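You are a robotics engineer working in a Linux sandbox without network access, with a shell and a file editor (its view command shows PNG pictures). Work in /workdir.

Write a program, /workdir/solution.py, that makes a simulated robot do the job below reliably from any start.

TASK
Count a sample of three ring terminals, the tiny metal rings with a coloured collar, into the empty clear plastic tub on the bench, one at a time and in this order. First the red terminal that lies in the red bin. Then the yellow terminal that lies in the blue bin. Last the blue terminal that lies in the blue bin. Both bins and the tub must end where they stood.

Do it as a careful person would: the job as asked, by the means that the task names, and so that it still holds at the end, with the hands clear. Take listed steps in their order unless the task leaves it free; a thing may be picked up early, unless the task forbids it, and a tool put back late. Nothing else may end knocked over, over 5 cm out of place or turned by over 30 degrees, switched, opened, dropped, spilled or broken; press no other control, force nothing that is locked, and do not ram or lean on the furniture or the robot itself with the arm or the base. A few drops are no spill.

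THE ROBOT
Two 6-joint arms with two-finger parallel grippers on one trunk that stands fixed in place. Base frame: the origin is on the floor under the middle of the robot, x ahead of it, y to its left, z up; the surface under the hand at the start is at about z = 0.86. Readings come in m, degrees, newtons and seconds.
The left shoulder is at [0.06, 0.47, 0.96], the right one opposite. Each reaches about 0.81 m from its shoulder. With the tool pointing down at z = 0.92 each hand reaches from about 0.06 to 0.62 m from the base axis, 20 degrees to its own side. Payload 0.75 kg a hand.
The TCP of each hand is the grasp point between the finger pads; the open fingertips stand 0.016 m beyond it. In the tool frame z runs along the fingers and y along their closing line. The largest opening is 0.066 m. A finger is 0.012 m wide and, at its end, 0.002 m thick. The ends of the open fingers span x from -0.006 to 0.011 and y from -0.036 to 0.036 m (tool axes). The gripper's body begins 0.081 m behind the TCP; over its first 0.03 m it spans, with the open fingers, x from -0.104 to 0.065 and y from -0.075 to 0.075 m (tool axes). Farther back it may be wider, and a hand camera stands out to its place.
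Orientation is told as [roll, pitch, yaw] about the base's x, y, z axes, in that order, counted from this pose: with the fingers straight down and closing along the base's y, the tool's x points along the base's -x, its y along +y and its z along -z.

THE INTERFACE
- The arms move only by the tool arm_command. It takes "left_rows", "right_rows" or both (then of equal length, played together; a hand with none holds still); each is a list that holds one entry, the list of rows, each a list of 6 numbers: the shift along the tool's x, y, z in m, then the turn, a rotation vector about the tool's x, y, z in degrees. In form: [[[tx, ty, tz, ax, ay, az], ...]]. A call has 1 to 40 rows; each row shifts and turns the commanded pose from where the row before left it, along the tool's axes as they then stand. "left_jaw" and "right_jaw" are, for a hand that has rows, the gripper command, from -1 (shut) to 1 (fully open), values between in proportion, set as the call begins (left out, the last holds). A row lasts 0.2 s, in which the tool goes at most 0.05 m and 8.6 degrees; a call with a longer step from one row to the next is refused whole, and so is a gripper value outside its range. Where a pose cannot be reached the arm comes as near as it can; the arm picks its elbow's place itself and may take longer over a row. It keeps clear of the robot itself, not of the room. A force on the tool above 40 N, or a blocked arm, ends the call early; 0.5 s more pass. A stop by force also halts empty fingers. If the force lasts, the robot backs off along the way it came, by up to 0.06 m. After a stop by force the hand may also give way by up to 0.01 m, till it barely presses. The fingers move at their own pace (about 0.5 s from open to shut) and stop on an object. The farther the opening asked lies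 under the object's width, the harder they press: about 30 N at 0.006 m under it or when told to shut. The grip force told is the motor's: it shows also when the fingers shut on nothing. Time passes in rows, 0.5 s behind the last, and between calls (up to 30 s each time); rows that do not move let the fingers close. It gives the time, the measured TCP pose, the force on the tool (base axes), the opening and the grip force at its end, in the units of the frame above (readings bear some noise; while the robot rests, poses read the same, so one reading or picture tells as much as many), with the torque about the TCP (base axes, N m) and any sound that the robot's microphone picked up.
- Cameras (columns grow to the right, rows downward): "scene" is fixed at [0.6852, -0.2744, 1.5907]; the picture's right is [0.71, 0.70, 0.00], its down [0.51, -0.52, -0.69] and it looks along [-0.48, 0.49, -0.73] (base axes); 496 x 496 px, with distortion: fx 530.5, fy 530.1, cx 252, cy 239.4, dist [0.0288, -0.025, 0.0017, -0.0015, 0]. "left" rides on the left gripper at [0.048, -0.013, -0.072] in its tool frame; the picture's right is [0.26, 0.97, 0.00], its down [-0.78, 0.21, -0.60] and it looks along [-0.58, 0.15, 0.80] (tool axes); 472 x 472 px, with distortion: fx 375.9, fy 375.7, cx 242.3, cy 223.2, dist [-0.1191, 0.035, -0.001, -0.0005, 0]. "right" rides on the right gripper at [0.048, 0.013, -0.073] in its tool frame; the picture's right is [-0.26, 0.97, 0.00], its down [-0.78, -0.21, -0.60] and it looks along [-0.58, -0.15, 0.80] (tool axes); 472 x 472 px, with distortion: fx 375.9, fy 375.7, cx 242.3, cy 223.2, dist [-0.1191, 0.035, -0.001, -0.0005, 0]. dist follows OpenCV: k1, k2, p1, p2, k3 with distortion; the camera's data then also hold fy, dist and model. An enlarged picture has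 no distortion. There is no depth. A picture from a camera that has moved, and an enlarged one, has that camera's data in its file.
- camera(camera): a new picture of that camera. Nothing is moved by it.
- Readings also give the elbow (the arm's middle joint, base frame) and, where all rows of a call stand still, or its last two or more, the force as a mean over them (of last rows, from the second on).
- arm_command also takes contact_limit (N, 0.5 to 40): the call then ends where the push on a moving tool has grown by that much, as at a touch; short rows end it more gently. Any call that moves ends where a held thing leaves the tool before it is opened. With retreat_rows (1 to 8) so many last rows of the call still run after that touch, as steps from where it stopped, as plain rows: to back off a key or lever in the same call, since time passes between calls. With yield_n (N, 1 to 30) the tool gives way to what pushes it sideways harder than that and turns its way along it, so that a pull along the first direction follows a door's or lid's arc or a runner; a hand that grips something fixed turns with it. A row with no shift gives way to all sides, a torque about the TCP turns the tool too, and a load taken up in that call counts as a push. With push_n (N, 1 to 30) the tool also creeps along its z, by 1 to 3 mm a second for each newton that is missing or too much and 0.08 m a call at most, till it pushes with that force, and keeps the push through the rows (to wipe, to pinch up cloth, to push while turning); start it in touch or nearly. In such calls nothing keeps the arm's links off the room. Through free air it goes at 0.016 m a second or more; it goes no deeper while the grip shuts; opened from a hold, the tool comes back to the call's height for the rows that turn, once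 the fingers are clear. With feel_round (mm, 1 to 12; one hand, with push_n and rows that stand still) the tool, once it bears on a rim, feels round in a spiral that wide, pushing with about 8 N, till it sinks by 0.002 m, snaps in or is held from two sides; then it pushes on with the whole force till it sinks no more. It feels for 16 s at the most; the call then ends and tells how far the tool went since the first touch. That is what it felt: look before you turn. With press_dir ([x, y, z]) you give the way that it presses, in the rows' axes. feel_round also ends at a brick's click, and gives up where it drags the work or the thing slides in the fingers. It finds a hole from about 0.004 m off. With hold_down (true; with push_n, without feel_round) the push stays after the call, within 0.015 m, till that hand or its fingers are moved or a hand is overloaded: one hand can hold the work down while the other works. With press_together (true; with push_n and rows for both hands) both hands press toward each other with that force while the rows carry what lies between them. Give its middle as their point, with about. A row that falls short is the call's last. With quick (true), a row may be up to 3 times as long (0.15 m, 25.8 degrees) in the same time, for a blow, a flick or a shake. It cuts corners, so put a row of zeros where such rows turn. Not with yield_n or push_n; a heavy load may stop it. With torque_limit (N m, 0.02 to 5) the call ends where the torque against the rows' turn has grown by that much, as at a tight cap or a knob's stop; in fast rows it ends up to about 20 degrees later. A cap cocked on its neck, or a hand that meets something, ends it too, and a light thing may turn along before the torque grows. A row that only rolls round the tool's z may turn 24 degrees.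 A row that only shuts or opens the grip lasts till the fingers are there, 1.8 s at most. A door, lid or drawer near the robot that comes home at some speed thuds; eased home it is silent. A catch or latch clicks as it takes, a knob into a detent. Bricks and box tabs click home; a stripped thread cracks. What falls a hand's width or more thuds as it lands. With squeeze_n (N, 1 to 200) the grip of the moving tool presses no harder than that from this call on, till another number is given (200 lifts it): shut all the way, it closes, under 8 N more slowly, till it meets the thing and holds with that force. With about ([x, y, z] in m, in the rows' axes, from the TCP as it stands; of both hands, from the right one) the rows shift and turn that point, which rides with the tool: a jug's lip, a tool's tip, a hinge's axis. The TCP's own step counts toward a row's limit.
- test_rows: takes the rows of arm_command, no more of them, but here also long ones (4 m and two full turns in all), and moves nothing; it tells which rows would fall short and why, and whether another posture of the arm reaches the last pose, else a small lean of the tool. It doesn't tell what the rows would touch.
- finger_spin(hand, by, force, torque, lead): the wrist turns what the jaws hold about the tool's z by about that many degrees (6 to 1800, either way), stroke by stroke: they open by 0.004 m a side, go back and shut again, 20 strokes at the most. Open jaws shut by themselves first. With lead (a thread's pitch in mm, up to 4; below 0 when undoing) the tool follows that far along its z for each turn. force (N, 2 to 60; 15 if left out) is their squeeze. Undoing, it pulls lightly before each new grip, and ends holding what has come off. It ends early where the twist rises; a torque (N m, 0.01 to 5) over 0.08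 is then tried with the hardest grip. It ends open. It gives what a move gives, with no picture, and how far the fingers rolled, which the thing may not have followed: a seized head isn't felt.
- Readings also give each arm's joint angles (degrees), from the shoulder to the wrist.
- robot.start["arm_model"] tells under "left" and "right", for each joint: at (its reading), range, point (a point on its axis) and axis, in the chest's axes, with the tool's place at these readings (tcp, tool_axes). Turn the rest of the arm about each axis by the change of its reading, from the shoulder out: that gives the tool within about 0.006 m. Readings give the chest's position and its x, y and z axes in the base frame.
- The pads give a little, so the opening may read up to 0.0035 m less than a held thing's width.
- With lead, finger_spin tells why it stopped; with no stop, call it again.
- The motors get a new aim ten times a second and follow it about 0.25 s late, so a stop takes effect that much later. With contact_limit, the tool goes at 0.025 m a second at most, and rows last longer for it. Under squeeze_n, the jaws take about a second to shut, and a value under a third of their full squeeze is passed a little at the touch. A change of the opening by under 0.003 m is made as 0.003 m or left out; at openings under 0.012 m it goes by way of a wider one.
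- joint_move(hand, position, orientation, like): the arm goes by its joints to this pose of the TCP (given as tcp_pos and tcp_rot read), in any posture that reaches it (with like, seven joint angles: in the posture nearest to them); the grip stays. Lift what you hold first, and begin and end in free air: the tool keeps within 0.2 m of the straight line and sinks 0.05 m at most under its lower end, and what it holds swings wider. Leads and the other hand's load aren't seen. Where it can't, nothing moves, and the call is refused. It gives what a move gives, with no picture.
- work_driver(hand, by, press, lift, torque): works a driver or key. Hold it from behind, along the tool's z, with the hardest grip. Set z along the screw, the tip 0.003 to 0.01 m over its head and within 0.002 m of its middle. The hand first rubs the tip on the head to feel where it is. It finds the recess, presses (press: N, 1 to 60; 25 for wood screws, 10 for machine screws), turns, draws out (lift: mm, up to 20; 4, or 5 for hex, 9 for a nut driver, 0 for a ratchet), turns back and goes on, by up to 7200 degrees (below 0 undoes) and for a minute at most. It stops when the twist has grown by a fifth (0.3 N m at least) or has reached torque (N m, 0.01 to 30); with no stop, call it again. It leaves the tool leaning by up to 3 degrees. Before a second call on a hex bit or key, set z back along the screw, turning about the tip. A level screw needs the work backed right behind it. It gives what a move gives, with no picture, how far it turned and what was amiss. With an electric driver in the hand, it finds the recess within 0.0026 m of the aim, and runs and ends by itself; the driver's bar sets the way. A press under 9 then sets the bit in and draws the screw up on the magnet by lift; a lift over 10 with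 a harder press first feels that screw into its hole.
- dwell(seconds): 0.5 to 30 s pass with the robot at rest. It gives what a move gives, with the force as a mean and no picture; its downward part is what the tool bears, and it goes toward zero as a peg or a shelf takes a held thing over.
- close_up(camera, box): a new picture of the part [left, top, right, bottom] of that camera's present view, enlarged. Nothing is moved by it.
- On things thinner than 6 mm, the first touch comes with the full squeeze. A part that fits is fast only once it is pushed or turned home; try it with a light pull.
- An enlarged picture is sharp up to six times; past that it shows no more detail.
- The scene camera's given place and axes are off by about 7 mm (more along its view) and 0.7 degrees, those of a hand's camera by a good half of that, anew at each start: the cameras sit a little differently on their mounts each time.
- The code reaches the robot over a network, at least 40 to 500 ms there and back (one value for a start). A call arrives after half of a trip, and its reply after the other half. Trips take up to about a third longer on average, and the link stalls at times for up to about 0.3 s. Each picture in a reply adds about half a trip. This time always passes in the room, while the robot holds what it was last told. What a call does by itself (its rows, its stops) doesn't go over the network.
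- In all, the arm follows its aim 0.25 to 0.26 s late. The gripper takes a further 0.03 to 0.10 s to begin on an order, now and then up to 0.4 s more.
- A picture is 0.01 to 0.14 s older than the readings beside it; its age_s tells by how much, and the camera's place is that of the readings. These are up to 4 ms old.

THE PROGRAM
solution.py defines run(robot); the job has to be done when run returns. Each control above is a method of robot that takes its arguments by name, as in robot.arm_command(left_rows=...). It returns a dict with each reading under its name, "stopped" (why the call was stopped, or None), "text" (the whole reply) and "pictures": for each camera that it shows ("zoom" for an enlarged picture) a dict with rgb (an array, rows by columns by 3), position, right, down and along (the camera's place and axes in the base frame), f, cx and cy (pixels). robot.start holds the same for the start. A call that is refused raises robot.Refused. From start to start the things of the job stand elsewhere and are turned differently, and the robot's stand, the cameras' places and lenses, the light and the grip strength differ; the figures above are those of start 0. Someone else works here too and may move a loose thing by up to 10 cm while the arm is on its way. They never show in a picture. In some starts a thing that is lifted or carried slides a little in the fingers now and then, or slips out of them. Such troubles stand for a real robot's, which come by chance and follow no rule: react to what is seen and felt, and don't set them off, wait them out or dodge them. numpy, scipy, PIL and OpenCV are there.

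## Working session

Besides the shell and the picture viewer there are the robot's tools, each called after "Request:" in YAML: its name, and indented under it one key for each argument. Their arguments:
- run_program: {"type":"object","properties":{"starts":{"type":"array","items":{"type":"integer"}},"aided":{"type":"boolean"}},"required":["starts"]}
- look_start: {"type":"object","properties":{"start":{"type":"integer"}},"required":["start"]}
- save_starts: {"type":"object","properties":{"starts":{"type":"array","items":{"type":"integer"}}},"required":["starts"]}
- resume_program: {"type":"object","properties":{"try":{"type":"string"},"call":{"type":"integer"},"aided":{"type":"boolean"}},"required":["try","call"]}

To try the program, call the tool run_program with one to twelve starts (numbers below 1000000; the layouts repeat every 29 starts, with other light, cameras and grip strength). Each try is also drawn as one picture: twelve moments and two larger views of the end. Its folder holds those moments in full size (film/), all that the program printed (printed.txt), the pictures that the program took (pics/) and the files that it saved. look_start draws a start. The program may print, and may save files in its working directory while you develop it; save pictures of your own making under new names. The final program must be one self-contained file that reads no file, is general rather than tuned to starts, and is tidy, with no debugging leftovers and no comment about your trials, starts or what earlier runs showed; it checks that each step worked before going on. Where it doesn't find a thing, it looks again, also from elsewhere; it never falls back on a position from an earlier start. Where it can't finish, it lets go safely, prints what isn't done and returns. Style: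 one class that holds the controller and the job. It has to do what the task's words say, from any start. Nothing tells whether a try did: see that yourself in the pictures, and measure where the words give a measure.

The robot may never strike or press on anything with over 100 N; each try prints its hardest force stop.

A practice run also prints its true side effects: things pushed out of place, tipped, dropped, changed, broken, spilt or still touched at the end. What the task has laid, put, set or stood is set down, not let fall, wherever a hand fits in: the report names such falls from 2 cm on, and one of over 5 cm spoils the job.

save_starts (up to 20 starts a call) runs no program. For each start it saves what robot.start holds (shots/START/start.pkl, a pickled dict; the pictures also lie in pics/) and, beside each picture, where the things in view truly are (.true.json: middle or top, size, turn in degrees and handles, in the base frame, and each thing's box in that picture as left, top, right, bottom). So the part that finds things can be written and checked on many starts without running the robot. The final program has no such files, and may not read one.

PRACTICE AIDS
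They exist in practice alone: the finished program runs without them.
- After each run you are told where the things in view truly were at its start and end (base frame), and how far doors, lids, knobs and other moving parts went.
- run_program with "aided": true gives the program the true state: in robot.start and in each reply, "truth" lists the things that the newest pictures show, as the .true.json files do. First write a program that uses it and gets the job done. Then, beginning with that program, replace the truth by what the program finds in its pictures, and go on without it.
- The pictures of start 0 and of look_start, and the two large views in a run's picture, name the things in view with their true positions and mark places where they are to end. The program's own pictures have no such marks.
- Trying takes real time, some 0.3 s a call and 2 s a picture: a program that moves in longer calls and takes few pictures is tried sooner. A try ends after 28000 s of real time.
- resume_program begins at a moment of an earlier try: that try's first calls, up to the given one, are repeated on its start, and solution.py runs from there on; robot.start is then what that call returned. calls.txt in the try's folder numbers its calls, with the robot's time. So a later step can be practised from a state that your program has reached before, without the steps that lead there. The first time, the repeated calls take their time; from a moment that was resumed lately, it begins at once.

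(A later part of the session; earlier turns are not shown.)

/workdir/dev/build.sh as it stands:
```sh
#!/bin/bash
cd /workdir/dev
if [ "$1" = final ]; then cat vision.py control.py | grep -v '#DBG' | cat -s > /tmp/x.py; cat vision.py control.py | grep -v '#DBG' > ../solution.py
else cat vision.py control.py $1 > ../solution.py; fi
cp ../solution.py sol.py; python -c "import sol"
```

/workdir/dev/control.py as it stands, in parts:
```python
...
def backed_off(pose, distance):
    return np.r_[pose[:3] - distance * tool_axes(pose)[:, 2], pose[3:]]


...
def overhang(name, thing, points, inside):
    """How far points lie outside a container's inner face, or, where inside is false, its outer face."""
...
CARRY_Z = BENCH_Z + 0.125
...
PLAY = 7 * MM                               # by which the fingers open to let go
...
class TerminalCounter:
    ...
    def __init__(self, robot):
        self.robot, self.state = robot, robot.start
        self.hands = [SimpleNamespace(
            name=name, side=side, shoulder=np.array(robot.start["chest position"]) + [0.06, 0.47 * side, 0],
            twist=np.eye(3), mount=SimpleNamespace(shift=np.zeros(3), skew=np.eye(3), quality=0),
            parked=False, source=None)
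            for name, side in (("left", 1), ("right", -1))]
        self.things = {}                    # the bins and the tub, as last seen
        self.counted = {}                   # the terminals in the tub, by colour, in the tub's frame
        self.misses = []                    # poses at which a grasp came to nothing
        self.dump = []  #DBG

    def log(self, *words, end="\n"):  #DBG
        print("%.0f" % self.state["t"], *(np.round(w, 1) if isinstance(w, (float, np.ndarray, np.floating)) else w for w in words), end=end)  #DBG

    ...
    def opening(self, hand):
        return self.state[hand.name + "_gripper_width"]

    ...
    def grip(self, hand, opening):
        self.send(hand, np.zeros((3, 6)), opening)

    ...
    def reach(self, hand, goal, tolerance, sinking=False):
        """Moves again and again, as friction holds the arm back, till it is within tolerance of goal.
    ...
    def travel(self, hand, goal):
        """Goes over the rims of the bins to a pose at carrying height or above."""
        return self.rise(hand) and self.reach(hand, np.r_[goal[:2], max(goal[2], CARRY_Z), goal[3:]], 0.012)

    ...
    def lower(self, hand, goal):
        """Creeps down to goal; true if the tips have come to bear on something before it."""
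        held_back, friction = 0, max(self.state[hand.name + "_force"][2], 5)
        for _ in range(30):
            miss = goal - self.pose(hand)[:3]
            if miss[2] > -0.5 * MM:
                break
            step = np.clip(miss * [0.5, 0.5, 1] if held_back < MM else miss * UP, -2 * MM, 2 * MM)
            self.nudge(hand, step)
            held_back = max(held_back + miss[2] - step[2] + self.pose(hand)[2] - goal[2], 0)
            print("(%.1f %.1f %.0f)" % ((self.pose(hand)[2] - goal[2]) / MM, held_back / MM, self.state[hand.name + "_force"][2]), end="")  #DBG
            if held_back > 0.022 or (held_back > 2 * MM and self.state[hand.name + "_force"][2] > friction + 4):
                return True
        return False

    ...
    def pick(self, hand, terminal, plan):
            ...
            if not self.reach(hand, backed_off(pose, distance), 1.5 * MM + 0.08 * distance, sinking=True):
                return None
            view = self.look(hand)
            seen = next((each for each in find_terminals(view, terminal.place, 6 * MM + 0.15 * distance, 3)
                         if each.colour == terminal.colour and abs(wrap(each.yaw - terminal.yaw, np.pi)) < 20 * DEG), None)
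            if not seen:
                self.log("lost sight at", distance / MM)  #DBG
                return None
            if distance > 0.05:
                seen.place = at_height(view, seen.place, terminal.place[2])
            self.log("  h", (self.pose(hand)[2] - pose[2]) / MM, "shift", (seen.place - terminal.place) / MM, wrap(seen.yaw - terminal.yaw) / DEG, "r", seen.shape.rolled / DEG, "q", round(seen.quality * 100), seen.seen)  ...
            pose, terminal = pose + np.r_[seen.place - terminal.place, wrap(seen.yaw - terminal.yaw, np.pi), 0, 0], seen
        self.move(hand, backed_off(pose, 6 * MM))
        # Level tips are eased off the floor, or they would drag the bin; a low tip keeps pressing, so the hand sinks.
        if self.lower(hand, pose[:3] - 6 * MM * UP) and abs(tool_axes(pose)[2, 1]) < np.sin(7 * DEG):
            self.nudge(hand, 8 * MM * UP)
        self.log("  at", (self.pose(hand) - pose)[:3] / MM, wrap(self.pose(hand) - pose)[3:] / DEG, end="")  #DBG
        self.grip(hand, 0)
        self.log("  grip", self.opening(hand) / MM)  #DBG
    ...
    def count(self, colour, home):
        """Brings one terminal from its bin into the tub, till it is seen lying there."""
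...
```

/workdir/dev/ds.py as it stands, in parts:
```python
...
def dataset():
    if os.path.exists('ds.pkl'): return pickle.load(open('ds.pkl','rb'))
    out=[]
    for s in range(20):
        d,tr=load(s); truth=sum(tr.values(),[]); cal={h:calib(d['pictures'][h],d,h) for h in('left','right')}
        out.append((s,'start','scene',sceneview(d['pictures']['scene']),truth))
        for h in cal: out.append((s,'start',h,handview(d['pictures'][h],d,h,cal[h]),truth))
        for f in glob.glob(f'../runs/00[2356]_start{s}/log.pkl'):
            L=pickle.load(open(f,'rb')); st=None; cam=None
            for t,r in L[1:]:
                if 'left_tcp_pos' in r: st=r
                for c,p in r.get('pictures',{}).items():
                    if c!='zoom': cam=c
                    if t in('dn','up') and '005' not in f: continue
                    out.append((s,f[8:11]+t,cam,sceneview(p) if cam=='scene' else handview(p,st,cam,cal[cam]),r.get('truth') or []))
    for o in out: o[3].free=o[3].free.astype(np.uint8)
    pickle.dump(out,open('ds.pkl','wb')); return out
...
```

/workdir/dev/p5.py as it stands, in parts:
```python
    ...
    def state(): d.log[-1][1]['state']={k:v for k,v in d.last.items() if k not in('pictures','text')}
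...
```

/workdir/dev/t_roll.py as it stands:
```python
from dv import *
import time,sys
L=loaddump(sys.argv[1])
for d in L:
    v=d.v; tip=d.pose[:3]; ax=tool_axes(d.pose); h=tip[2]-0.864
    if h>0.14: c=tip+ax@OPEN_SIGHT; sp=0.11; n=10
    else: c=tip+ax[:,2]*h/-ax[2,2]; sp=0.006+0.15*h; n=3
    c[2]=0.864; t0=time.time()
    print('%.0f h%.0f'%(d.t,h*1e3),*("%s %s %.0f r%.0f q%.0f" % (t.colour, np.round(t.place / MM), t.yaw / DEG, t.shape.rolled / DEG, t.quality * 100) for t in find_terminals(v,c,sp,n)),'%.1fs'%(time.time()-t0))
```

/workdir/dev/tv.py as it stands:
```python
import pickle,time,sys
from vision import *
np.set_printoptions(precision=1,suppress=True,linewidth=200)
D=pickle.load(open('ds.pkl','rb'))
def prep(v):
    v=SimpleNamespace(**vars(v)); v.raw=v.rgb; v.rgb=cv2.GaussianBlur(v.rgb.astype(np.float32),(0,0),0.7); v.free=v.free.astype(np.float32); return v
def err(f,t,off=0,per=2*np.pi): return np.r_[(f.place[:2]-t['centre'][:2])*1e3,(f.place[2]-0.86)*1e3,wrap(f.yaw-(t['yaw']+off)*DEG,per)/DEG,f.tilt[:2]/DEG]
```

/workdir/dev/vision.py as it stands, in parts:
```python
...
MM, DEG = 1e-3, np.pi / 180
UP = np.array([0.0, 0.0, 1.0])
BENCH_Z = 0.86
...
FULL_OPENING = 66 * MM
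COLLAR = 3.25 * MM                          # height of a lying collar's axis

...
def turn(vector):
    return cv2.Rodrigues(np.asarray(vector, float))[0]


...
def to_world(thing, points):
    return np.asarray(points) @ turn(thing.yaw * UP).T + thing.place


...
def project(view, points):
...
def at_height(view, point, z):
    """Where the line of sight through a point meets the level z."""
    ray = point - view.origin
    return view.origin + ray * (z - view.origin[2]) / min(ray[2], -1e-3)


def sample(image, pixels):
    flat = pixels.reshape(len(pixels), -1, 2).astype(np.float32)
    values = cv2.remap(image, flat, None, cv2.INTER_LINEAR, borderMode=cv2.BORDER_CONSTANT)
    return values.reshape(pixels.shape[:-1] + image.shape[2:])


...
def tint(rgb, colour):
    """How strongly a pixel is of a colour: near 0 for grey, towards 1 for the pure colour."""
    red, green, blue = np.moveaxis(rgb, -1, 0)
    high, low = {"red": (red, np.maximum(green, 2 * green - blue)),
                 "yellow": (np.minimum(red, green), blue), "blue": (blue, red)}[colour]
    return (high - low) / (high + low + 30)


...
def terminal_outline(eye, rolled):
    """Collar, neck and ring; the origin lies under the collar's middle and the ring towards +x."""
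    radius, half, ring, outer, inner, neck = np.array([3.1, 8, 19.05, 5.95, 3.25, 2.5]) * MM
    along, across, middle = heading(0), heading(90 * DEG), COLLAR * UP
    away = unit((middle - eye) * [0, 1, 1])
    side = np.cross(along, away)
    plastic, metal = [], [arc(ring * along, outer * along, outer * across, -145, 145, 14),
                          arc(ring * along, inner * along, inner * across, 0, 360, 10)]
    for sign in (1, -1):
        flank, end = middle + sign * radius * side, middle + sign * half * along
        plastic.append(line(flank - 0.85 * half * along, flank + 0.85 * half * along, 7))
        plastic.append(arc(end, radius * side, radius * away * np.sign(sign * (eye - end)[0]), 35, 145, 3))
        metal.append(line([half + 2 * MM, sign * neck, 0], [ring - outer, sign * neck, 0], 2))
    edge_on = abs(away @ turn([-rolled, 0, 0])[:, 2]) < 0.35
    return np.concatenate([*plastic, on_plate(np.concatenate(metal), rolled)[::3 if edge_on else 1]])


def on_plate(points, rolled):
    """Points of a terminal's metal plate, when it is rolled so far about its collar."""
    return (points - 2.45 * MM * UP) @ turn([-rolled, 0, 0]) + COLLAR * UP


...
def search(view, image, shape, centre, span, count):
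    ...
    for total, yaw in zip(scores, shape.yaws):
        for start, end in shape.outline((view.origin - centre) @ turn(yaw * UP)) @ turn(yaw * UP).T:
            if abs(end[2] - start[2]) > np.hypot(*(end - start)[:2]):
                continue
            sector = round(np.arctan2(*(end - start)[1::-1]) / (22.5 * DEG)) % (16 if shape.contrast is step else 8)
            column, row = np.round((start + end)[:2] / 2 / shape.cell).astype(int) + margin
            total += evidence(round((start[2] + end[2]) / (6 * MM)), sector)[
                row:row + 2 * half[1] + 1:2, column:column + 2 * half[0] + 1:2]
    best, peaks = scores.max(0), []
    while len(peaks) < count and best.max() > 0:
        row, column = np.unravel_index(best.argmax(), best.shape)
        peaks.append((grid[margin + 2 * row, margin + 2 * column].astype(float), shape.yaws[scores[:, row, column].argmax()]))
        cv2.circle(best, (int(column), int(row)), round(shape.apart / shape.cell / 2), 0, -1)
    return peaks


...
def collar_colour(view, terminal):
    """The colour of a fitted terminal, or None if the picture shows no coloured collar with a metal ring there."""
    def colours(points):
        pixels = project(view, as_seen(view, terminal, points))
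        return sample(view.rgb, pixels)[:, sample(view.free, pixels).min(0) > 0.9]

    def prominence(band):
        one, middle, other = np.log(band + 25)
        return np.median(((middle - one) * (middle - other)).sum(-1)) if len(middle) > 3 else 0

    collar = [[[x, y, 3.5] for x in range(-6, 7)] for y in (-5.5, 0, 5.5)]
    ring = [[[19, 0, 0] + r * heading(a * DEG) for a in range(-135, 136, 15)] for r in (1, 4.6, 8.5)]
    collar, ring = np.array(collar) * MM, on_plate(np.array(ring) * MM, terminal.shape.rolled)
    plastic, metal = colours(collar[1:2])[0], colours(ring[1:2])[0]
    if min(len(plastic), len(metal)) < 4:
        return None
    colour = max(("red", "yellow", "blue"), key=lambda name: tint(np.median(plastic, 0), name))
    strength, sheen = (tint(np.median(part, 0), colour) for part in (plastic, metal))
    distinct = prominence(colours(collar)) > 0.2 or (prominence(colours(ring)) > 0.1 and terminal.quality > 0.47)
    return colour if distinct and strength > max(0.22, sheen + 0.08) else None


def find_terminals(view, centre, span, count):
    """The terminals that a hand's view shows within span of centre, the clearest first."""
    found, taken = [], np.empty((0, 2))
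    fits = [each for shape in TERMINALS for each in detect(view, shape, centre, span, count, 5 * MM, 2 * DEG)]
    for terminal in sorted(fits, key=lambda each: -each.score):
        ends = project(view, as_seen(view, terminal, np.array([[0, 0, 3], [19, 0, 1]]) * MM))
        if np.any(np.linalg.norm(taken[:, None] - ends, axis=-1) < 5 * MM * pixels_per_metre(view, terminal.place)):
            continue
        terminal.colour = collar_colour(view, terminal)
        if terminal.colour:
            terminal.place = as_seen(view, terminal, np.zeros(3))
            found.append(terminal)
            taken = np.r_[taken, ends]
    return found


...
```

View /workdir/m.png

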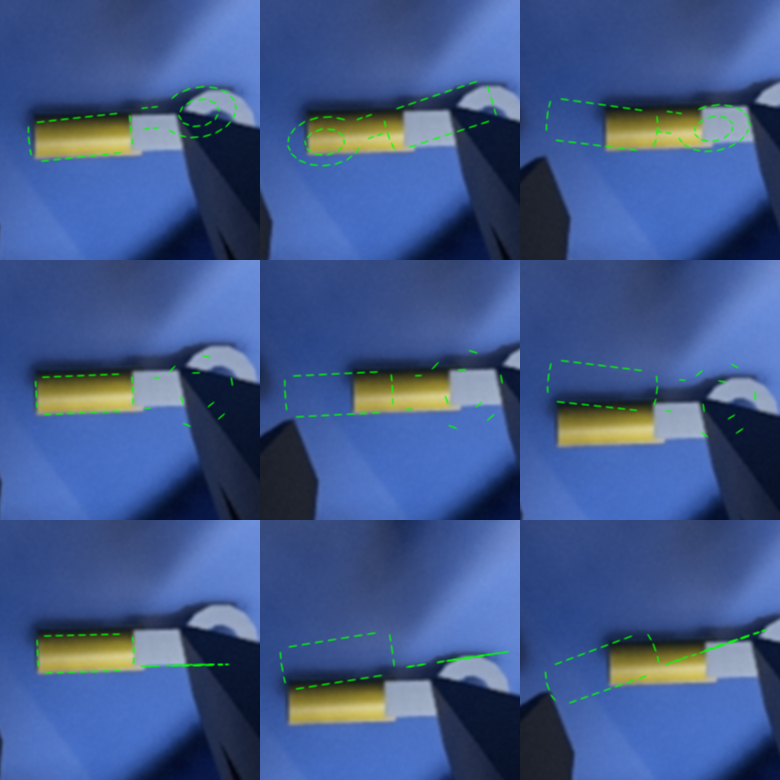

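```bash
cd /workdir/dev; python - <<'E'
s=open('vision.py').read()
def rep(a,b,n=1):
    global s
    assert s.count(a)==n,(a,s.count(a))
    s=s.replace(a,b)
rep("abs(away @ turn([-rolled, 0, 0])[:, 2])","abs(away @ turn([rolled, 0, 0])[:, 2])")
rep("(points - 2.45 * MM * UP) @ turn([-rolled, 0, 0]) + COLLAR","(points - 2.45 * MM * UP) @ turn([rolled, 0, 0]).T + COLLAR")
rep('''    best, peaks = scores.max(0), []
''','''    best, peaks = scores.max(0), []
    if shape.contrast is edge:              # a terminal, which can lie only where the picture has colour
        collars = sample(view.rgb, project(view, grid[margin:-margin:2, margin:-margin:2] + COLLAR * UP))
        best *= np.max([tint(collars, colour) for colour in COLOURS], 0) > 0.18
''')
rep('max(("red", "yellow", "blue"), key=','max(COLOURS, key=')
rep('''COLLAR = 3.25''','''COLOURS = ("red", "yellow", "blue")
COLLAR = 3.25''')
rep("key=lambda each: -each.score):","key=lambda each: abs(each.shape.rolled) - each.score):")
open('vision.py','w').write(s)
s=open('control.py').read()
rep('''            if distance > 0.05:
                seen.place = at_height(view, seen.place, terminal.place[2])
''','''            trust = 3 * MM * (distance < 0.05)       # only a close look tells the height
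            seen.place = at_height(view, seen.place, np.clip(seen.place[2], *terminal.place[2] + [-trust, trust]))
''')
s=s.replace("*terminal.place[2] + [-trust, trust]))","terminal.place[2] - trust, terminal.place[2] + trust))")
open('control.py','w').write(s)
E
./build.sh; python t_roll.py 014_start1 | sed -n 14,75p | grep -E 'h1[78]|h1[0-9] '; cat t_term.py
```

```text
98 h182 blue [ 309. -149.  866.] -1 r0 q52 yellow [ 304. -185.  863.] -180 r138 q40 2.9s
114 h13 yellow [ 305. -185.  864.] -4 r0 q44 0.4s
125 h188 blue [ 308. -152.  863.] 1 r0 q57 yellow [ 303. -188.  859.] -174 r0 q34 2.8s
141 h14 yellow [ 305. -185.  863.] 176 r0 q49 yellow [ 297. -187.  858.] -6 r-138 q39 0.5s
172 h187 red [276. -17. 860.] 17 r0 q56 2.8s
175 h187 red [280. -13. 862.] 18 r0 q56 red [287. -11. 861.] -160 r-138 q32 2.8s
179 h186 blue [ 311. -147.  868.] 1 r0 q57 red [279. -13. 864.] 18 r0 q51 yellow [ 300. -186.  868.] -173 r138 q49 2.8s
193 h15 yellow [ 299. -189.  864.] -172 r0 q47 yellow [ 291. -191.  860.] 4 r0 q35 0.4s
214 h178 yellow [ 282. -141.  861.] -148 r0 q54 blue [ 308. -149.  868.] 1 r0 q53 3.0s
230 h11 yellow [ 280. -140.  861.] -146 r0 q48 0.5s
256 h187 red [276. -17. 861.] 17 r0 q58 yellow [ 270. -143.  865.] -144 r0 q42 3.1s
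273 h16 yellow [ 274. -141.  865.] -147 r0 q54 0.4s
300 h188 red [279. -13. 863.] 18 r0 q58 yellow [ 266. -141.  863.] -156 r0 q44 3.2s
318 h16 yellow [ 265. -142.  864.] -153 r138 q64 0.5s
342 h187 red [279. -13. 863.] 18 r0 q57 blue [ 303. -143.  868.] 0 r0 q55 yellow [ 259. -142.  864.] -152 r0 q40 3.3s
360 h17 yellow [ 257. -137.  859.] -141 r0 q57 0.5s
373 h188 blue [ 303. -145.  867.] 2 r0 q59 yellow [ 258. -142.  867.] -152 r138 q43 3.4s
387 h11 yellow [ 257. -145.  863.] -152 r138 q48 0.5s
433 h184 red [277. -10. 864.] 18 r0 q71 yellow [248. -10. 864.] -77 r0 q35 blue [187. -83. 862.] -55 r0 q33 3.4s
440 h187 yellow [247. -11. 861.] -77 r138 q58 red [276. -12. 861.] 18 r0 q51 3.7s
443 h179 blue [ 303. -145.  868.] -1 r0 q56 3.6s
458 h15 blue [ 303. -148.  864.] -1 r0 q55 0.5s
from viz import *
R=[]
for n,(s,tag,cam,v,tr) in enumerate(D):
    if cam=='scene' or not tr: continue
    if not tag.endswith(('bin_open','term_0.97','term_0.915','term_low','released','tub_end','_z','start')): continue
    v=prep(v); T=[t for t in tr if 'terminal' in t['name']]
    c=v.pivot+[0.07 if 'bin' in tag or tag=='start' else 0.01,0,0]; c[2]=0.864
    if tag=='start' and s>9: continue
    F=detect(v,TERMINAL,c,0.08,6,0.005,3*DEG)
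    for k,f in enumerate(F):
        m=to_world(f,[0.0085,0,0]); ok=any(np.linalg.norm(m[:2]-t['centre'][:2])<0.035 and abs(wrap(f.yaw-(t['yaw']+90)*DEG))<10*DEG for t in T)
        R.append((n,s,tag,cam,ok,f,collar_colour(v,f),k))
pickle.dump(R,open('tt.pkl','wb'))
```

```bash
cd /workdir/dev; python - <<'E'
s=open('control.py').read()
def rep(a,b,n=1):
    global s
    assert s.count(a)==n,(a,s.count(a))
    s=s.replace(a,b)
rep("for w in words), end=end)  #DBG","for w in words), end=end, file=self.logfile, flush=True)  #DBG")
rep("        self.dump = []  #DBG\n","        self.dump, self.logfile = [], open('log.txt', 'w')  #DBG\n")
rep('''_force"][2]), end="")  #DBG''','''_force"][2]), end="", file=self.logfile)  #DBG''')
import re
s=re.sub(r"                print\(np.round\(\(self.pose\(hand\) - backed_off.*#DBG\n","",s)
open('control.py','w').write(s)
E
cat > p10.py <<'E'


class Probe(TerminalCounter):
    MODE = "bin"

    def truth(self, place):
        T = self.robot.camera(camera="scene")["truth"]
        return sum(T.values(), []) if isinstance(T, dict) else T

    def put(self, hand, load):
        self.left -= 1
        if self.left < 0:
            return super().put(hand, load)
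        rng, thing = self.rng, self.things[self.home]
        if self.MODE == "bin":
            while True:
                p = rng.uniform(-1, 1, 2) * [75, 57]
                if abs(p[0]) > 60 or abs(p[1]) > 42: break
            spot = to_world(thing, np.r_[p, 0] * MM)
        else:
            while True:
                name = rng.choice([self.home, "tub", "tub"]); thing = self.things[name]
                spot = to_world(thing, np.r_[rng.uniform(-0.13, 0.13, 2), 0])
                d = [overhang(n, t, spot, False) for n, t in self.things.items()]
                if 0.008 < min(d) < 0.025 and -0.08 < spot[0] - self.things[self.home].place[0] < 0.09 and -0.17 < spot[1] * hand.side < 0.3 and np.linalg.norm((spot - hand.shoulder)[:2]) < 0.57 and (spot[1] - self.things[self.home].place[1]) * hand.side < 0: break
        yaw = np.arctan2(*(spot - hand.shoulder)[1::-1]) + rng.uniform(-100, 100) * DEG
        self.log("DROP", spot / MM)
        self.travel(hand, np.r_[spot[:2], CARRY_Z, yaw, 0, 0])
        if self.MODE != "bin": self.reach(hand, np.r_[spot[:2], BENCH_Z + 0.095, yaw, 0, 0], 0.005)
        else: self.reach(hand, np.r_[spot[:2], BENCH_Z + 0.105, yaw, 0, 0], 0.005)
        self.grip(hand, self.opening(hand) + PLAY)
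        self.misses = []
        return False

    def count(self, colour, home):
        self.home, self.left, self.rng = home, 6, np.random.default_rng(int(abs(self.state["left_tcp_pos"][0]) * 1e6) + len(colour))
        self.log("COLOUR", colour)
        try:
            super().count(colour, home)
        except RuntimeError as e:
            self.log("FAILED", str(e))


def run(robot):
    Probe(robot).run()
E
./build.sh p10.py
```

```text
(no output)
```

Request:
run_program:
  starts: [2]

```text
start 2: the program ran to its end; ended at 1643 s after 626 calls; force stops 3, the hardest at 40 N; side effects: none; picture: runs/015_start2/film.png
truly, at the start (base frame, m): ring terminal middle [0.37, 0.27, 0.867], turned -90.0 degrees; weighing tub middle [0.331, 0.0, 0.89], turned -90.0 degrees; ring terminal middle [0.37, -0.19, 0.867], turned -90.0 degrees; ring terminal middle [0.37, -0.15, 0.867], turned -90.0 degrees; blue COUNT bin middle [0.37, -0.17, 0.905], turned -90.0 degrees; red REJECTS bin middle [0.37, 0.27, 0.905], turned -90.0 degrees; sleeved busbar middle [0.535, -0.185, 0.869], turned -92.0 degrees; sleeved busbar middle [0.587, -0.185, 0.869], turned -92.0 degrees; press lever middle [0.618, 0.344, 1.14], turned to -0.0 degrees (shut 0.0, open 70.0); test splice middle [0.527, 0.35, 0.868], turned -89.0 degrees; press ram middle [0.615, 0.38, 1.015], slid to -0.0 (shut 0.0, open 0.038); sleeved busbar middle [0.639, -0.185, 0.869], turned -87.0 degrees; sponge middle [0.56, -0.36, 0.876]
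truly, at the end (base frame, m): ring terminal middle [0.423, 0.318, 0.867], turned -31.0 degrees; weighing tub middle [0.331, 0.0, 0.89], turned -90.0 degrees; ring terminal middle [0.451, -0.123, 0.867], turned 178.0 degrees; ring terminal middle [0.339, -0.119, 0.867], turned -122.0 degrees; red REJECTS bin middle [0.369, 0.271, 0.905], turned -90.0 degrees; test splice middle [0.527, 0.5, 0.868], turned -94.0 degrees; digital scale tare button middle [0.564, -0.605, 0.879], slid to -0.0 (shut 0.0, open 0.002); counter reset button middle [0.559, 0.645, 0.897], slid to -0.0 (shut 0.0, open 0.003); test splice middle [0.527, 0.35, 0.868], turned -89.0 degrees; sponge middle [0.56, -0.36, 0.876]; blue COUNT bin middle [0.37, -0.174, 0.905], turned -90.0 degrees; rubber stamp middle [0.57, -0.72, 0.899], turned -85.0 degrees
truly, parts that move: press lever turns from 0 (shut) to 70 (open) degrees: -0 at the start, -0 to -0 on the way, -0 at the end; press ram slides from 0 (shut) to 38 (open) mm: -0 at the start, -0 to -0 on the way, -0 at the end; oven tray slides from 0 (shut) to 165 (open) mm: 0 at the start, 0 to 0 on the way, 0 at the end; counter reset button slides from 0 (shut) to 3 (open) mm: -0 at the start, -0 to -0 on the way, -0 at the end; oven temperature dial turns from 0 (shut) to 240 (open) degrees: 0 at the start, 0 to 0 on the way, 0 at the end; oven switch turns from -25 (shut) to 25 (open) degrees: -25 at the start, -25 to -25 on the way, -25 at the end; printer switch turns from -25 (shut) to 25 (open) degrees: -25 at the start, -25 to -25 on the way, -25 at the end; digital scale tare button slides from 0 (shut) to 2 (open) mm: -0 at the start, -0 to -0 on the way, -0 at the end
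The red, the yellow and the blue terminal are in the tub.
```

```bash
cd /workdir; cat > dev/lg.sh <<'E'
#!/bin/bash
# compact log: lg.sh run [pattern to drop]
sed -E 's/\([-0-9. ]+\)//g; s/ +/ /g; s/\[ /[/g' /workdir/runs/$1*/log.txt | grep -vE "${2:- h |locate|scene|mount}" | cut -c1-${3:-150}
E
chmod +x dev/lg.sh; dev/lg.sh 015 ' h |locate|scene|mount|scan . \[[^]]*\]$' | awk '/FAILED/{f=0} {n++} !/scan/{c=0} /scan/{c++} c<3' | head -90
```

```text
8 COLOUR red
12 scan l [366.7 269.4] red [355. 263. 863.] 3 r0 q58
12 grasp [-5.6 -0.8 4. ] 0.0 [2.7 0. 0. ] gap 12.5 open 18.0 score 9.7
38 at [-0.9 1. -1. ] [-0.1 0.1 0.2]40 grip 6.2
40 DROP [294.9 298. 859.1]
62 scan l [363.1 263.5] red [292. 298. 864.] -6 r0 q55
62 grasp [-68.4 32.2 6.8] 0.0 [-6.2 9. 15.6] gap 9.8 open 18.0 score 3.0
92 at [-1.2 0.5 -3.7] [0.1 -0. -0.2]94 grip 6.0
94 DROP [416.4 310.1 860.2]
114 scan l [416.4 311.1] red [521. 391. 864.] -82 r0 q43 red [523. 381. 860.] 85 r0 q39
114 COLOUR yellow
124 scan r [367.1 -170.9] yellow [354. -190. 865.] -0 r0 q65 blue [354. -150. 865.] -1 r0 q57
124 grasp [-6.1 -20.4 4. ] 0.0 [-0.5 0. 0. ] gap 12.5 open 18.0 score 9.6
148 at [-0.6 -0.5 0.4] [-0.3 -0.1 -0.1]150 grip 6.0
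150 DROP [287.9 -167.4 861. ]
178 scan r [362.4 -169.9] yellow [320. -198. 866.] 20 r138 q64 blue [355. -153. 866.] 1 r0 q59
178 grasp [-40.4 -25.8 5.1] 0.0 [20.2 -5.2 3. ] gap 8.1 open 18.0 score 5.5
202 at [-0.5 -0.8 -0.6] [-0.2 -0.2 -0. ]204 grip 6.2
204 DROP [374.5 -224.1 862. ]
225 scan r [375. -225.1] blue [353. -151. 863.] 0 r0 q62
236 scan r [362.8 -171.5] yellow [401. -137. 866.] 110 r138 q74 blue [353. -153. 866.] 0 r0 q57
236 grasp [39.1 38.1 4.8] -20.0 [89.8 5.8 -1.6] gap 10.0 open 18.0 score 4.5
263 at [-0.3 0.2 -1.5] [-0.4 0.3 0.2]265 grip 6.2
265 DROP [421.3 -125.9 861.8]
293 scan r [410.8 -172.3] blue [357. -152. 866.] 0 r0 q65 yellow [447. -130. 866.] 89 r0 q51
293 grasp [77.1 41.8 8.5] -90.0 [358.8 12. -20.8] gap 0.3 open 22.0 score -33.9
316 lost sight at 20.0
326 scan r [367.5 -171.6] blue [356. -152. 866.] -1 r0 q62 yellow [445. -131. 866.] 91 r138 q66
326 grasp [79.6 42.3 9.1] -20.0 [70.6 27.6 -27.6] gap -6.2 open 13.0 score -50.2
326 scan r [364.6 -172. ] yellow [445. -130. 865.] 91 r138 q67 blue [356. -152. 865.] 2 r0 q57
326 grasp [79.3 42.7 9.2] -20.0 [70.7 27.6 -27.6] gap -5.8 open 13.0 score -54.3
326 scan r [364.8 -171.5] yellow [445. -130. 865.] 90 r138 q69 blue [356. -152. 865.] 0 r0 q63
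326 grasp [80. 43.8 7.9] -180.0 [270.5 6.2 -23.2] gap -6.7 open 13.0 score -57.1
326 scan r [364.9 -171.4] yellow [445. -131. 866.] 91 r138 q69 blue [356. -152. 866.] 0 r0 q60
326 scan r [364.9 -171.4] yellow [445. -131. 865.] 91 r138 q68 blue [356. -152. 865.] 1 r0 q58
598 FAILED found no yellow terminal that can be taken
598 COLOUR blue
608 scan r [363. -166.9] blue [356. -152. 865.] -2 r0 q55 yellow [445. -132. 865.] 90 r138 q60
608 grasp [-6.8 19.6 4. ] 0.0 [-1.7 0. 0. ] gap 12.5 open 18.0 score 9.6
631 at [0.1 -0.6 0. ] [0.2 -0.2 0.2]634 grip 6.0
634 DROP [300.9 -211.1 860.8]
654 scan r [364.9 -172.1] blue [295. -213. 866.] -15 r0 q61 yellow [445. -132. 866.] 90 r138 q63
654 grasp [-66.6 -41.6 7.3] 20.0 [4.6 -14.8 14.8] gap 10.3 open 13.0 score -9.0
685 at [1.5 1.2 -0.4] [0.2 1.1 -1.1]687 grip 6.0
687 DROP [345.8 -129.1 861.9]
712 scan r [344.4 -129.1] yellow [444. -133. 865.] 90 r138 q68
717 scan r [364.4 -172.6] yellow [444. -134. 866.] 90 r138 q68
1015 grasp [-530.7 356.4 9. ] -170.0 [104.8 -27.6 -27.6] gap -17.4 open 13.0 score -85.4
1032 scan r [357.5 -166.7] yellow [444. -133. 865.] 90 r138 q68
1038 scan r [407.5 -166.7] yellow [447. -132. 865.] 90 r138 q58
1190 grasp [-85.9 36.7 9.2] -170.0 [101.8 25.5 25.5] gap -6.7 open 13.0 score -58.4
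1201 scan r [361.2 -171.4] yellow [444. -134. 865.] 90 r138 q69
1201 scan r [361.2 -171.4] yellow [444. -134. 865.] 90 r138 q66
1296 STOP stopped in row 15 (left hand): the force on the tool passed its limit at 40 N (the readings are from after the stop); the commanded pose is 
1296 scan l [587.9 373. ] red [526. 298. 860.] 84 r0 q36 red [536. 297. 860.] 98 r-138 q35 red [532. 384. 860.] -91 r-138 q32 red [535. 378. 860.] -91
1302 scan l [420. 340.] red [524. 390. 860.] -86 r0 q45 red [525. 397. 860.] -93 r-138 q36
1457 STOP stopped in row 10 (left hand): the force on the tool passed its limit at 40 N (the readings are from after the stop); the commanded pose is 
1457 scan l [587.9 373. ] red [526. 299. 860.] 84 r0 q35 red [535. 299. 860.] 97 r-138 q38 red [526. 311. 860.] -84 r0 q31 red [535. 395. 860.] -86 r0
1472 scan l [420. 340.] red [523. 374. 860.] -86 r138 q60 red [523. 381. 860.] -87 r138 q51
1478 STOP stopped in row 9 (left hand): the force on the tool passed its limit at 40 N (the readings are from after the stop); the commanded pose is n
1478 scan l [637.9 373. ] red [534. 395. 860.] -87 r0 q34 red [534. 386. 860.] -93 r0 q33 red [534. 298. 860.] 96 r-138 q37 red [534. 304. 860.] -101 
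1493 scan l [420. 480.] red [532. 391. 860.] -87 r0 q38 red [532. 383. 860.] 83 r138 q39 red [532. 377. 860.] 86 r-138 q48
1638 FAILED found no blue terminal that can be taken
```

```bash
cd /workdir; dev/lg.sh 015 ' h ' 190 | sed -n '14,22p'; dev/lg.sh 015 ' h ' 170 | grep -E 'locate' | awk '{print}' | grep -vE 'moved \[-?[0-9]\.?[0-9]? -?[0-9]\.?[0-9]? ' | head -30; cd dev; python dv.py 015_start2:114,316,712,717,722,1296,1302,1201
```

```text
62 grasp [-68.4 32.2 6.8] 0.0 [-6.2 9. 15.6] gap 9.8 open 18.0 score 3.0
92 at [-1.2 0.5 -3.7] [0.1 -0. -0.2]94 grip 6.0
94 DROP [416.4 310.1 860.2]
114 scan l [416.4 311.1] red [521. 391. 864.] -82 r0 q43 red [523. 381. 860.] 85 r0 q39
114 COLOUR yellow
124 mount right [3.4 3.9 -0. ] 59.1
124 locate blue bin r [362.4 -169.9 861. ] moved [-4.7 1. 1. ] drift 2.8 twist [-2.4 -1.5 -2.8] q 75 47
124 scan r [367.1 -170.9] yellow [354. -190. 865.] -0 r0 q65 blue [354. -150. 865.] -1 r0 q57
124 grasp [-6.1 -20.4 4. ] 0.0 [-0.5 0. 0. ] gap 12.5 open 18.0 score 9.6
437 not located tub [6, 6, 4, 3, 2, 1]
457 locate tub l [618.4 365.4 857.1] moved [66. -27.5 -2.9] drift -1.9 twist [2.9 0.9 -1.6] q 33 65
549 locate red bin l [355.1 268.6 857.2] moved [-10.5 3.4 -2.5] drift -0.4 twist [3.3 1.9 -1.2] q 63 63
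554 locate red bin l [365.3 266.5 860.7] moved [10.2 -2.2 3.5] drift 2.6 twist [3.9 0.2 -3.7] q 72 53
586 locate tub l [615. 406.1 856.4] moved [-3.4 40.7 -0.8] drift -3.8 twist [6.8 0.1 0.1] q 35 84
827 not located tub [8, 7, 7, 6, 5, 2]
847 not located tub [8, 8, 8, 6, 5, 3]
983 not located tub [5, 5, 4, 4, 3, 3]
1004 not located tub [8, 8, 7, 7, 7, 5]
1155 not located tub [6, 6, 5, 5, 5, 4]
1178 locate tub l [587.9 373. 860.6] moved [-27.1 -33.2 4.2] drift -3.2 twist [3.4 -2.3 -0.2] q 41 40
1296 not located tub [4, 1]
1317 not located tub [7, 6, 3, 3, 2]
1457 not located tub [1, 1]
1478 not located tub [6, 5, 4, 2]
1593 locate red bin l [352.9 272.2 857.4] moved [-13.3 4.7 -3.9] drift -3.6 twist [4.2 2.9 -0.4] q 64 64
1600 locate tub l [608.3 396.1 857.4] moved [20.4 23.1 -3.3] drift 0.4 twist [3.9 1.8 -0.8] q 31 84
1619 not located tub [7, 5, 5, 3, 2, 1]
```

View /workdir/m.png

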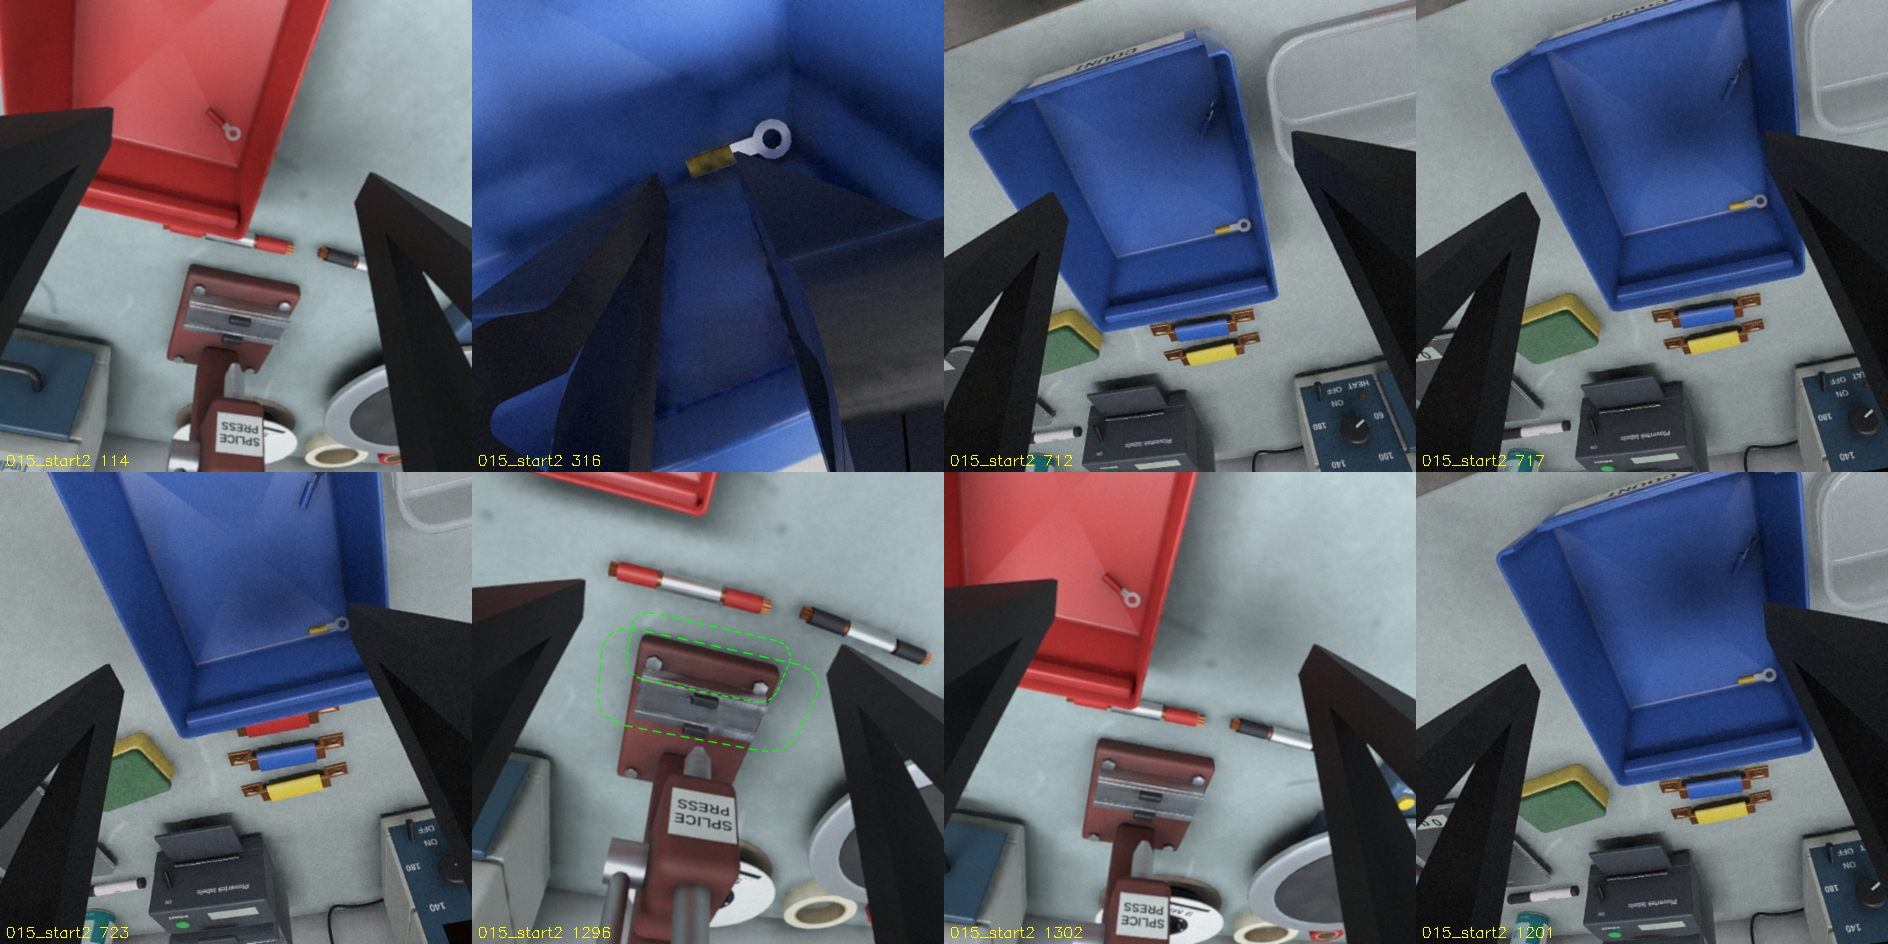

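```bash
cd /workdir; head -4 runs/015_start2/log.txt; ls runs/015_start2/pics | head -12; cat dev/t_tub.py; cat dev/util.py
```

```text
8 scene red bin [366.7 269.4 860. ] -0.7 60
8 scene blue bin [ 367.1 -170.9  860. ] -0.1 61
8 scene tub [552.4 392.9 860. ] 90.9 24
8 COLOUR red
000_left.json
000_left.png
000_right.json
000_right.png
000_scene.json
000_scene.png
004_scene.json
004_scene.png
006_left.json
006_left.png
012_left.json
012_left.png
from tv import *
for s,tag,cam,v,tr in D:
    if not((tag=='start' and cam=='scene') or tag.endswith(('tub_open','tub_end','tub_held'))): continue
    if tag.startswith('003') and s in(4,8) and cam=='right' and 'open' not in tag: continue
    t=[t for t in tr if 'tub' in t['name']]
    if not t: continue
    t=t[0]; v=prep(v); t0=time.time()
    if cam=='scene': F=detect(v,TUB,[0.35,0.03,0.86],[0.22,0.4],6,0.012,0.7*DEG)
    else: F=detect(v,TUB,[*t['centre'][:2],0.86],0.13,6,0.004,3*DEG)
    if not F: print(s,tag,cam,'NONE'); continue
    f=F[0]
    if cam=='scene': f.place=at_height(v,f.place@np.eye(3) if 0 else (f.place-v.pivot)@turn(f.tilt)+v.pivot,0.86)
    o=[g for g in F if np.linalg.norm(g.place-F[0].place)>0.03 and cam!='scene']
    print(s,tag[3:],cam[0],err(f,t,0,np.pi),'q%.2f n%d s%.0f'%(f.quality,f.seen,f.score),'alt %.0f'%o[0].score if o else '','%.1fs'%(time.time()-t0) if s==0 else '')
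import numpy as np, pickle, json, cv2
from scipy.spatial.transform import Rotation as Rot
from scipy.optimize import least_squares
R0=np.diag([-1.,1,-1])
def rpy(a): return Rot.from_euler('xyz',a,degrees=True).as_matrix()@R0
def camR(p):
    M=np.array([p['right'],p['down'],p['along']],float).T
    u,_,vt=np.linalg.svd(M); return u@vt
def proj(p,X,R=None,c=None):
    R=camR(p) if R is None else R; c=np.array(p['position']) if c is None else c
    Y=(np.asarray(X)-c)@R; x=Y[...,0]/Y[...,2]; y=Y[...,1]/Y[...,2]
    k1,k2,p1,p2,k3=p.get('dist',[0]*5); r=x*x+y*y; g=1+k1*r+k2*r*r+k3*r**3
    xd=x*g+2*p1*x*y+p2*(r+2*x*x); yd=y*g+p1*(r+2*y*y)+2*p2*x*y
    return np.stack([p['f']*xd+p['cx'],p.get('fy',p['f'])*yd+p['cy']],-1)
def corners(t):
    s=np.array(t['size'])/2; c=np.array([[a,b,d] for a in(-1,1) for b in(-1,1) for d in(-1,1)])*s
    return Rot.from_euler('z',t['yaw'],degrees=True).apply(c)+t['centre']
def load(s):
    d=pickle.load(open(f'/workdir/shots/{s}/start.pkl','rb'))
    tr={c:json.load(open(f'/workdir/shots/{s}/pics/000_{c}.true.json'))['things'] for c in('scene','left','right')}
    return d,tr
```

```bash
cd /workdir; python -c "
import cv2,glob,numpy as np
f=sorted(glob.glob('runs/015_start2/pics/*scene.png'))[:2]
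cv2.imwrite('m.png',cv2.resize(np.hstack([cv2.imread(x) for x in f]),None,fx=1.6,fy=1.6,interpolation=cv2.INTER_CUBIC))"
```

```text
(no output)
```

View /workdir/m.png

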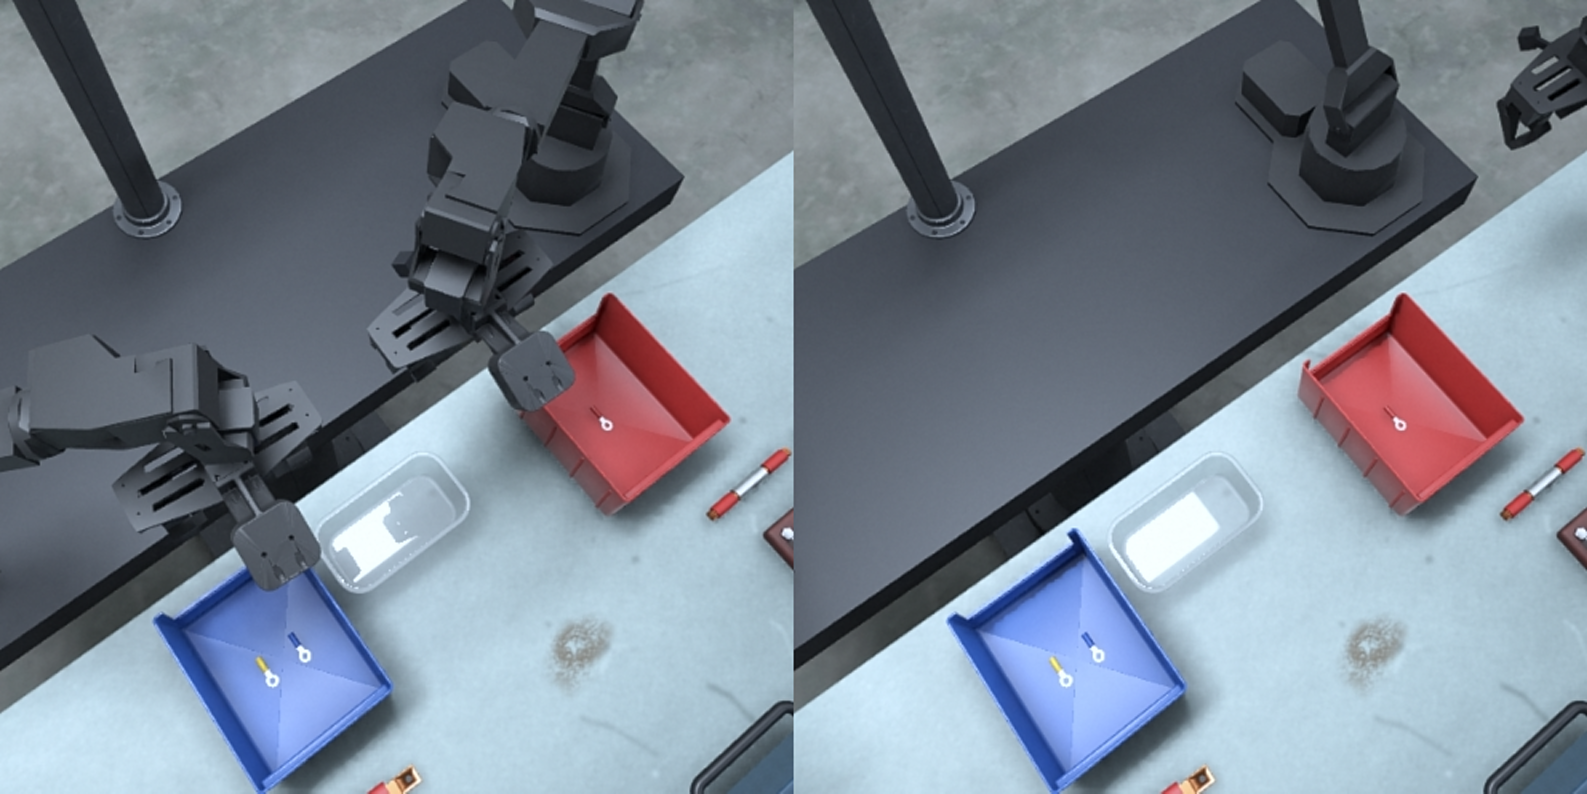

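Request:
save_starts:
  starts: [29,30,31,32,33,34,35,36,37,38,39,40,41,42,43,44,45,46,47,48]

```text
shots/29: start.pkl, pics/000_scene.true.json, pics/000_right.true.json, pics/000_left.true.json
shots/30: start.pkl, pics/000_scene.true.json, pics/000_right.true.json, pics/000_left.true.json
shots/31: start.pkl, pics/000_scene.true.json, pics/000_right.true.json, pics/000_left.true.json
shots/32: start.pkl, pics/000_scene.true.json, pics/000_right.true.json, pics/000_left.true.json
shots/33: start.pkl, pics/000_scene.true.json, pics/000_right.true.json, pics/000_left.true.json
shots/34: start.pkl, pics/000_scene.true.json, pics/000_right.true.json, pics/000_left.true.json
shots/35: start.pkl, pics/000_scene.true.json, pics/000_right.true.json, pics/000_left.true.json
shots/36: start.pkl, pics/000_scene.true.json, pics/000_right.true.json, pics/000_left.true.json
shots/37: start.pkl, pics/000_scene.true.json, pics/000_right.true.json, pics/000_left.true.json
shots/38: start.pkl, pics/000_scene.true.json, pics/000_right.true.json, pics/000_left.true.json
shots/39: start.pkl, pics/000_scene.true.json, pics/000_right.true.json, pics/000_left.true.json
shots/40: start.pkl, pics/000_scene.true.json, pics/000_right.true.json, pics/000_left.true.json
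shots/41: start.pkl, pics/000_scene.true.json, pics/000_right.true.json, pics/000_left.true.json
shots/42: start.pkl, pics/000_scene.true.json, pics/000_right.true.json, pics/000_left.true.json
shots/43: start.pkl, pics/000_scene.true.json, pics/000_right.true.json, pics/000_left.true.json
shots/44: start.pkl, pics/000_scene.true.json, pics/000_right.true.json, pics/000_left.true.json
shots/45: start.pkl, pics/000_scene.true.json, pics/000_right.true.json, pics/000_left.true.json
shots/46: start.pkl, pics/000_scene.true.json, pics/000_right.true.json, pics/000_left.true.json
shots/47: start.pkl, pics/000_scene.true.json, pics/000_right.true.json, pics/000_left.true.json
shots/48: start.pkl, pics/000_scene.true.json, pics/000_right.true.json, pics/000_left.true.json
```

Request:
save_starts:
  starts: [58,59,60,61,62,63,64,65,66,67,68,69,70,71,72,73,74,75,76,77]

```text
shots/58: start.pkl, pics/000_scene.true.json, pics/000_right.true.json, pics/000_left.true.json
shots/59: start.pkl, pics/000_scene.true.json, pics/000_right.true.json, pics/000_left.true.json
shots/60: start.pkl, pics/000_scene.true.json, pics/000_right.true.json, pics/000_left.true.json
shots/61: start.pkl, pics/000_scene.true.json, pics/000_right.true.json, pics/000_left.true.json
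shots/62: start.pkl, pics/000_scene.true.json, pics/000_right.true.json, pics/000_left.true.json
shots/63: start.pkl, pics/000_scene.true.json, pics/000_right.true.json, pics/000_left.true.json
shots/64: start.pkl, pics/000_scene.true.json, pics/000_right.true.json, pics/000_left.true.json
shots/65: start.pkl, pics/000_scene.true.json, pics/000_right.true.json, pics/000_left.true.json
shots/66: start.pkl, pics/000_scene.true.json, pics/000_right.true.json, pics/000_left.true.json
shots/67: start.pkl, pics/000_scene.true.json, pics/000_right.true.json, pics/000_left.true.json
shots/68: start.pkl, pics/000_scene.true.json, pics/000_right.true.json, pics/000_left.true.json
shots/69: start.pkl, pics/000_scene.true.json, pics/000_right.true.json, pics/000_left.true.json
shots/70: start.pkl, pics/000_scene.true.json, pics/000_right.true.json, pics/000_left.true.json
shots/71: start.pkl, pics/000_scene.true.json, pics/000_right.true.json, pics/000_left.true.json
shots/72: start.pkl, pics/000_scene.true.json, pics/000_right.true.json, pics/000_left.true.json
shots/73: start.pkl, pics/000_scene.true.json, pics/000_right.true.json, pics/000_left.true.json
shots/74: start.pkl, pics/000_scene.true.json, pics/000_right.true.json, pics/000_left.true.json
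shots/75: start.pkl, pics/000_scene.true.json, pics/000_right.true.json, pics/000_left.true.json
shots/76: start.pkl, pics/000_scene.true.json, pics/000_right.true.json, pics/000_left.true.json
shots/77: start.pkl, pics/000_scene.true.json, pics/000_right.true.json, pics/000_left.true.json
```

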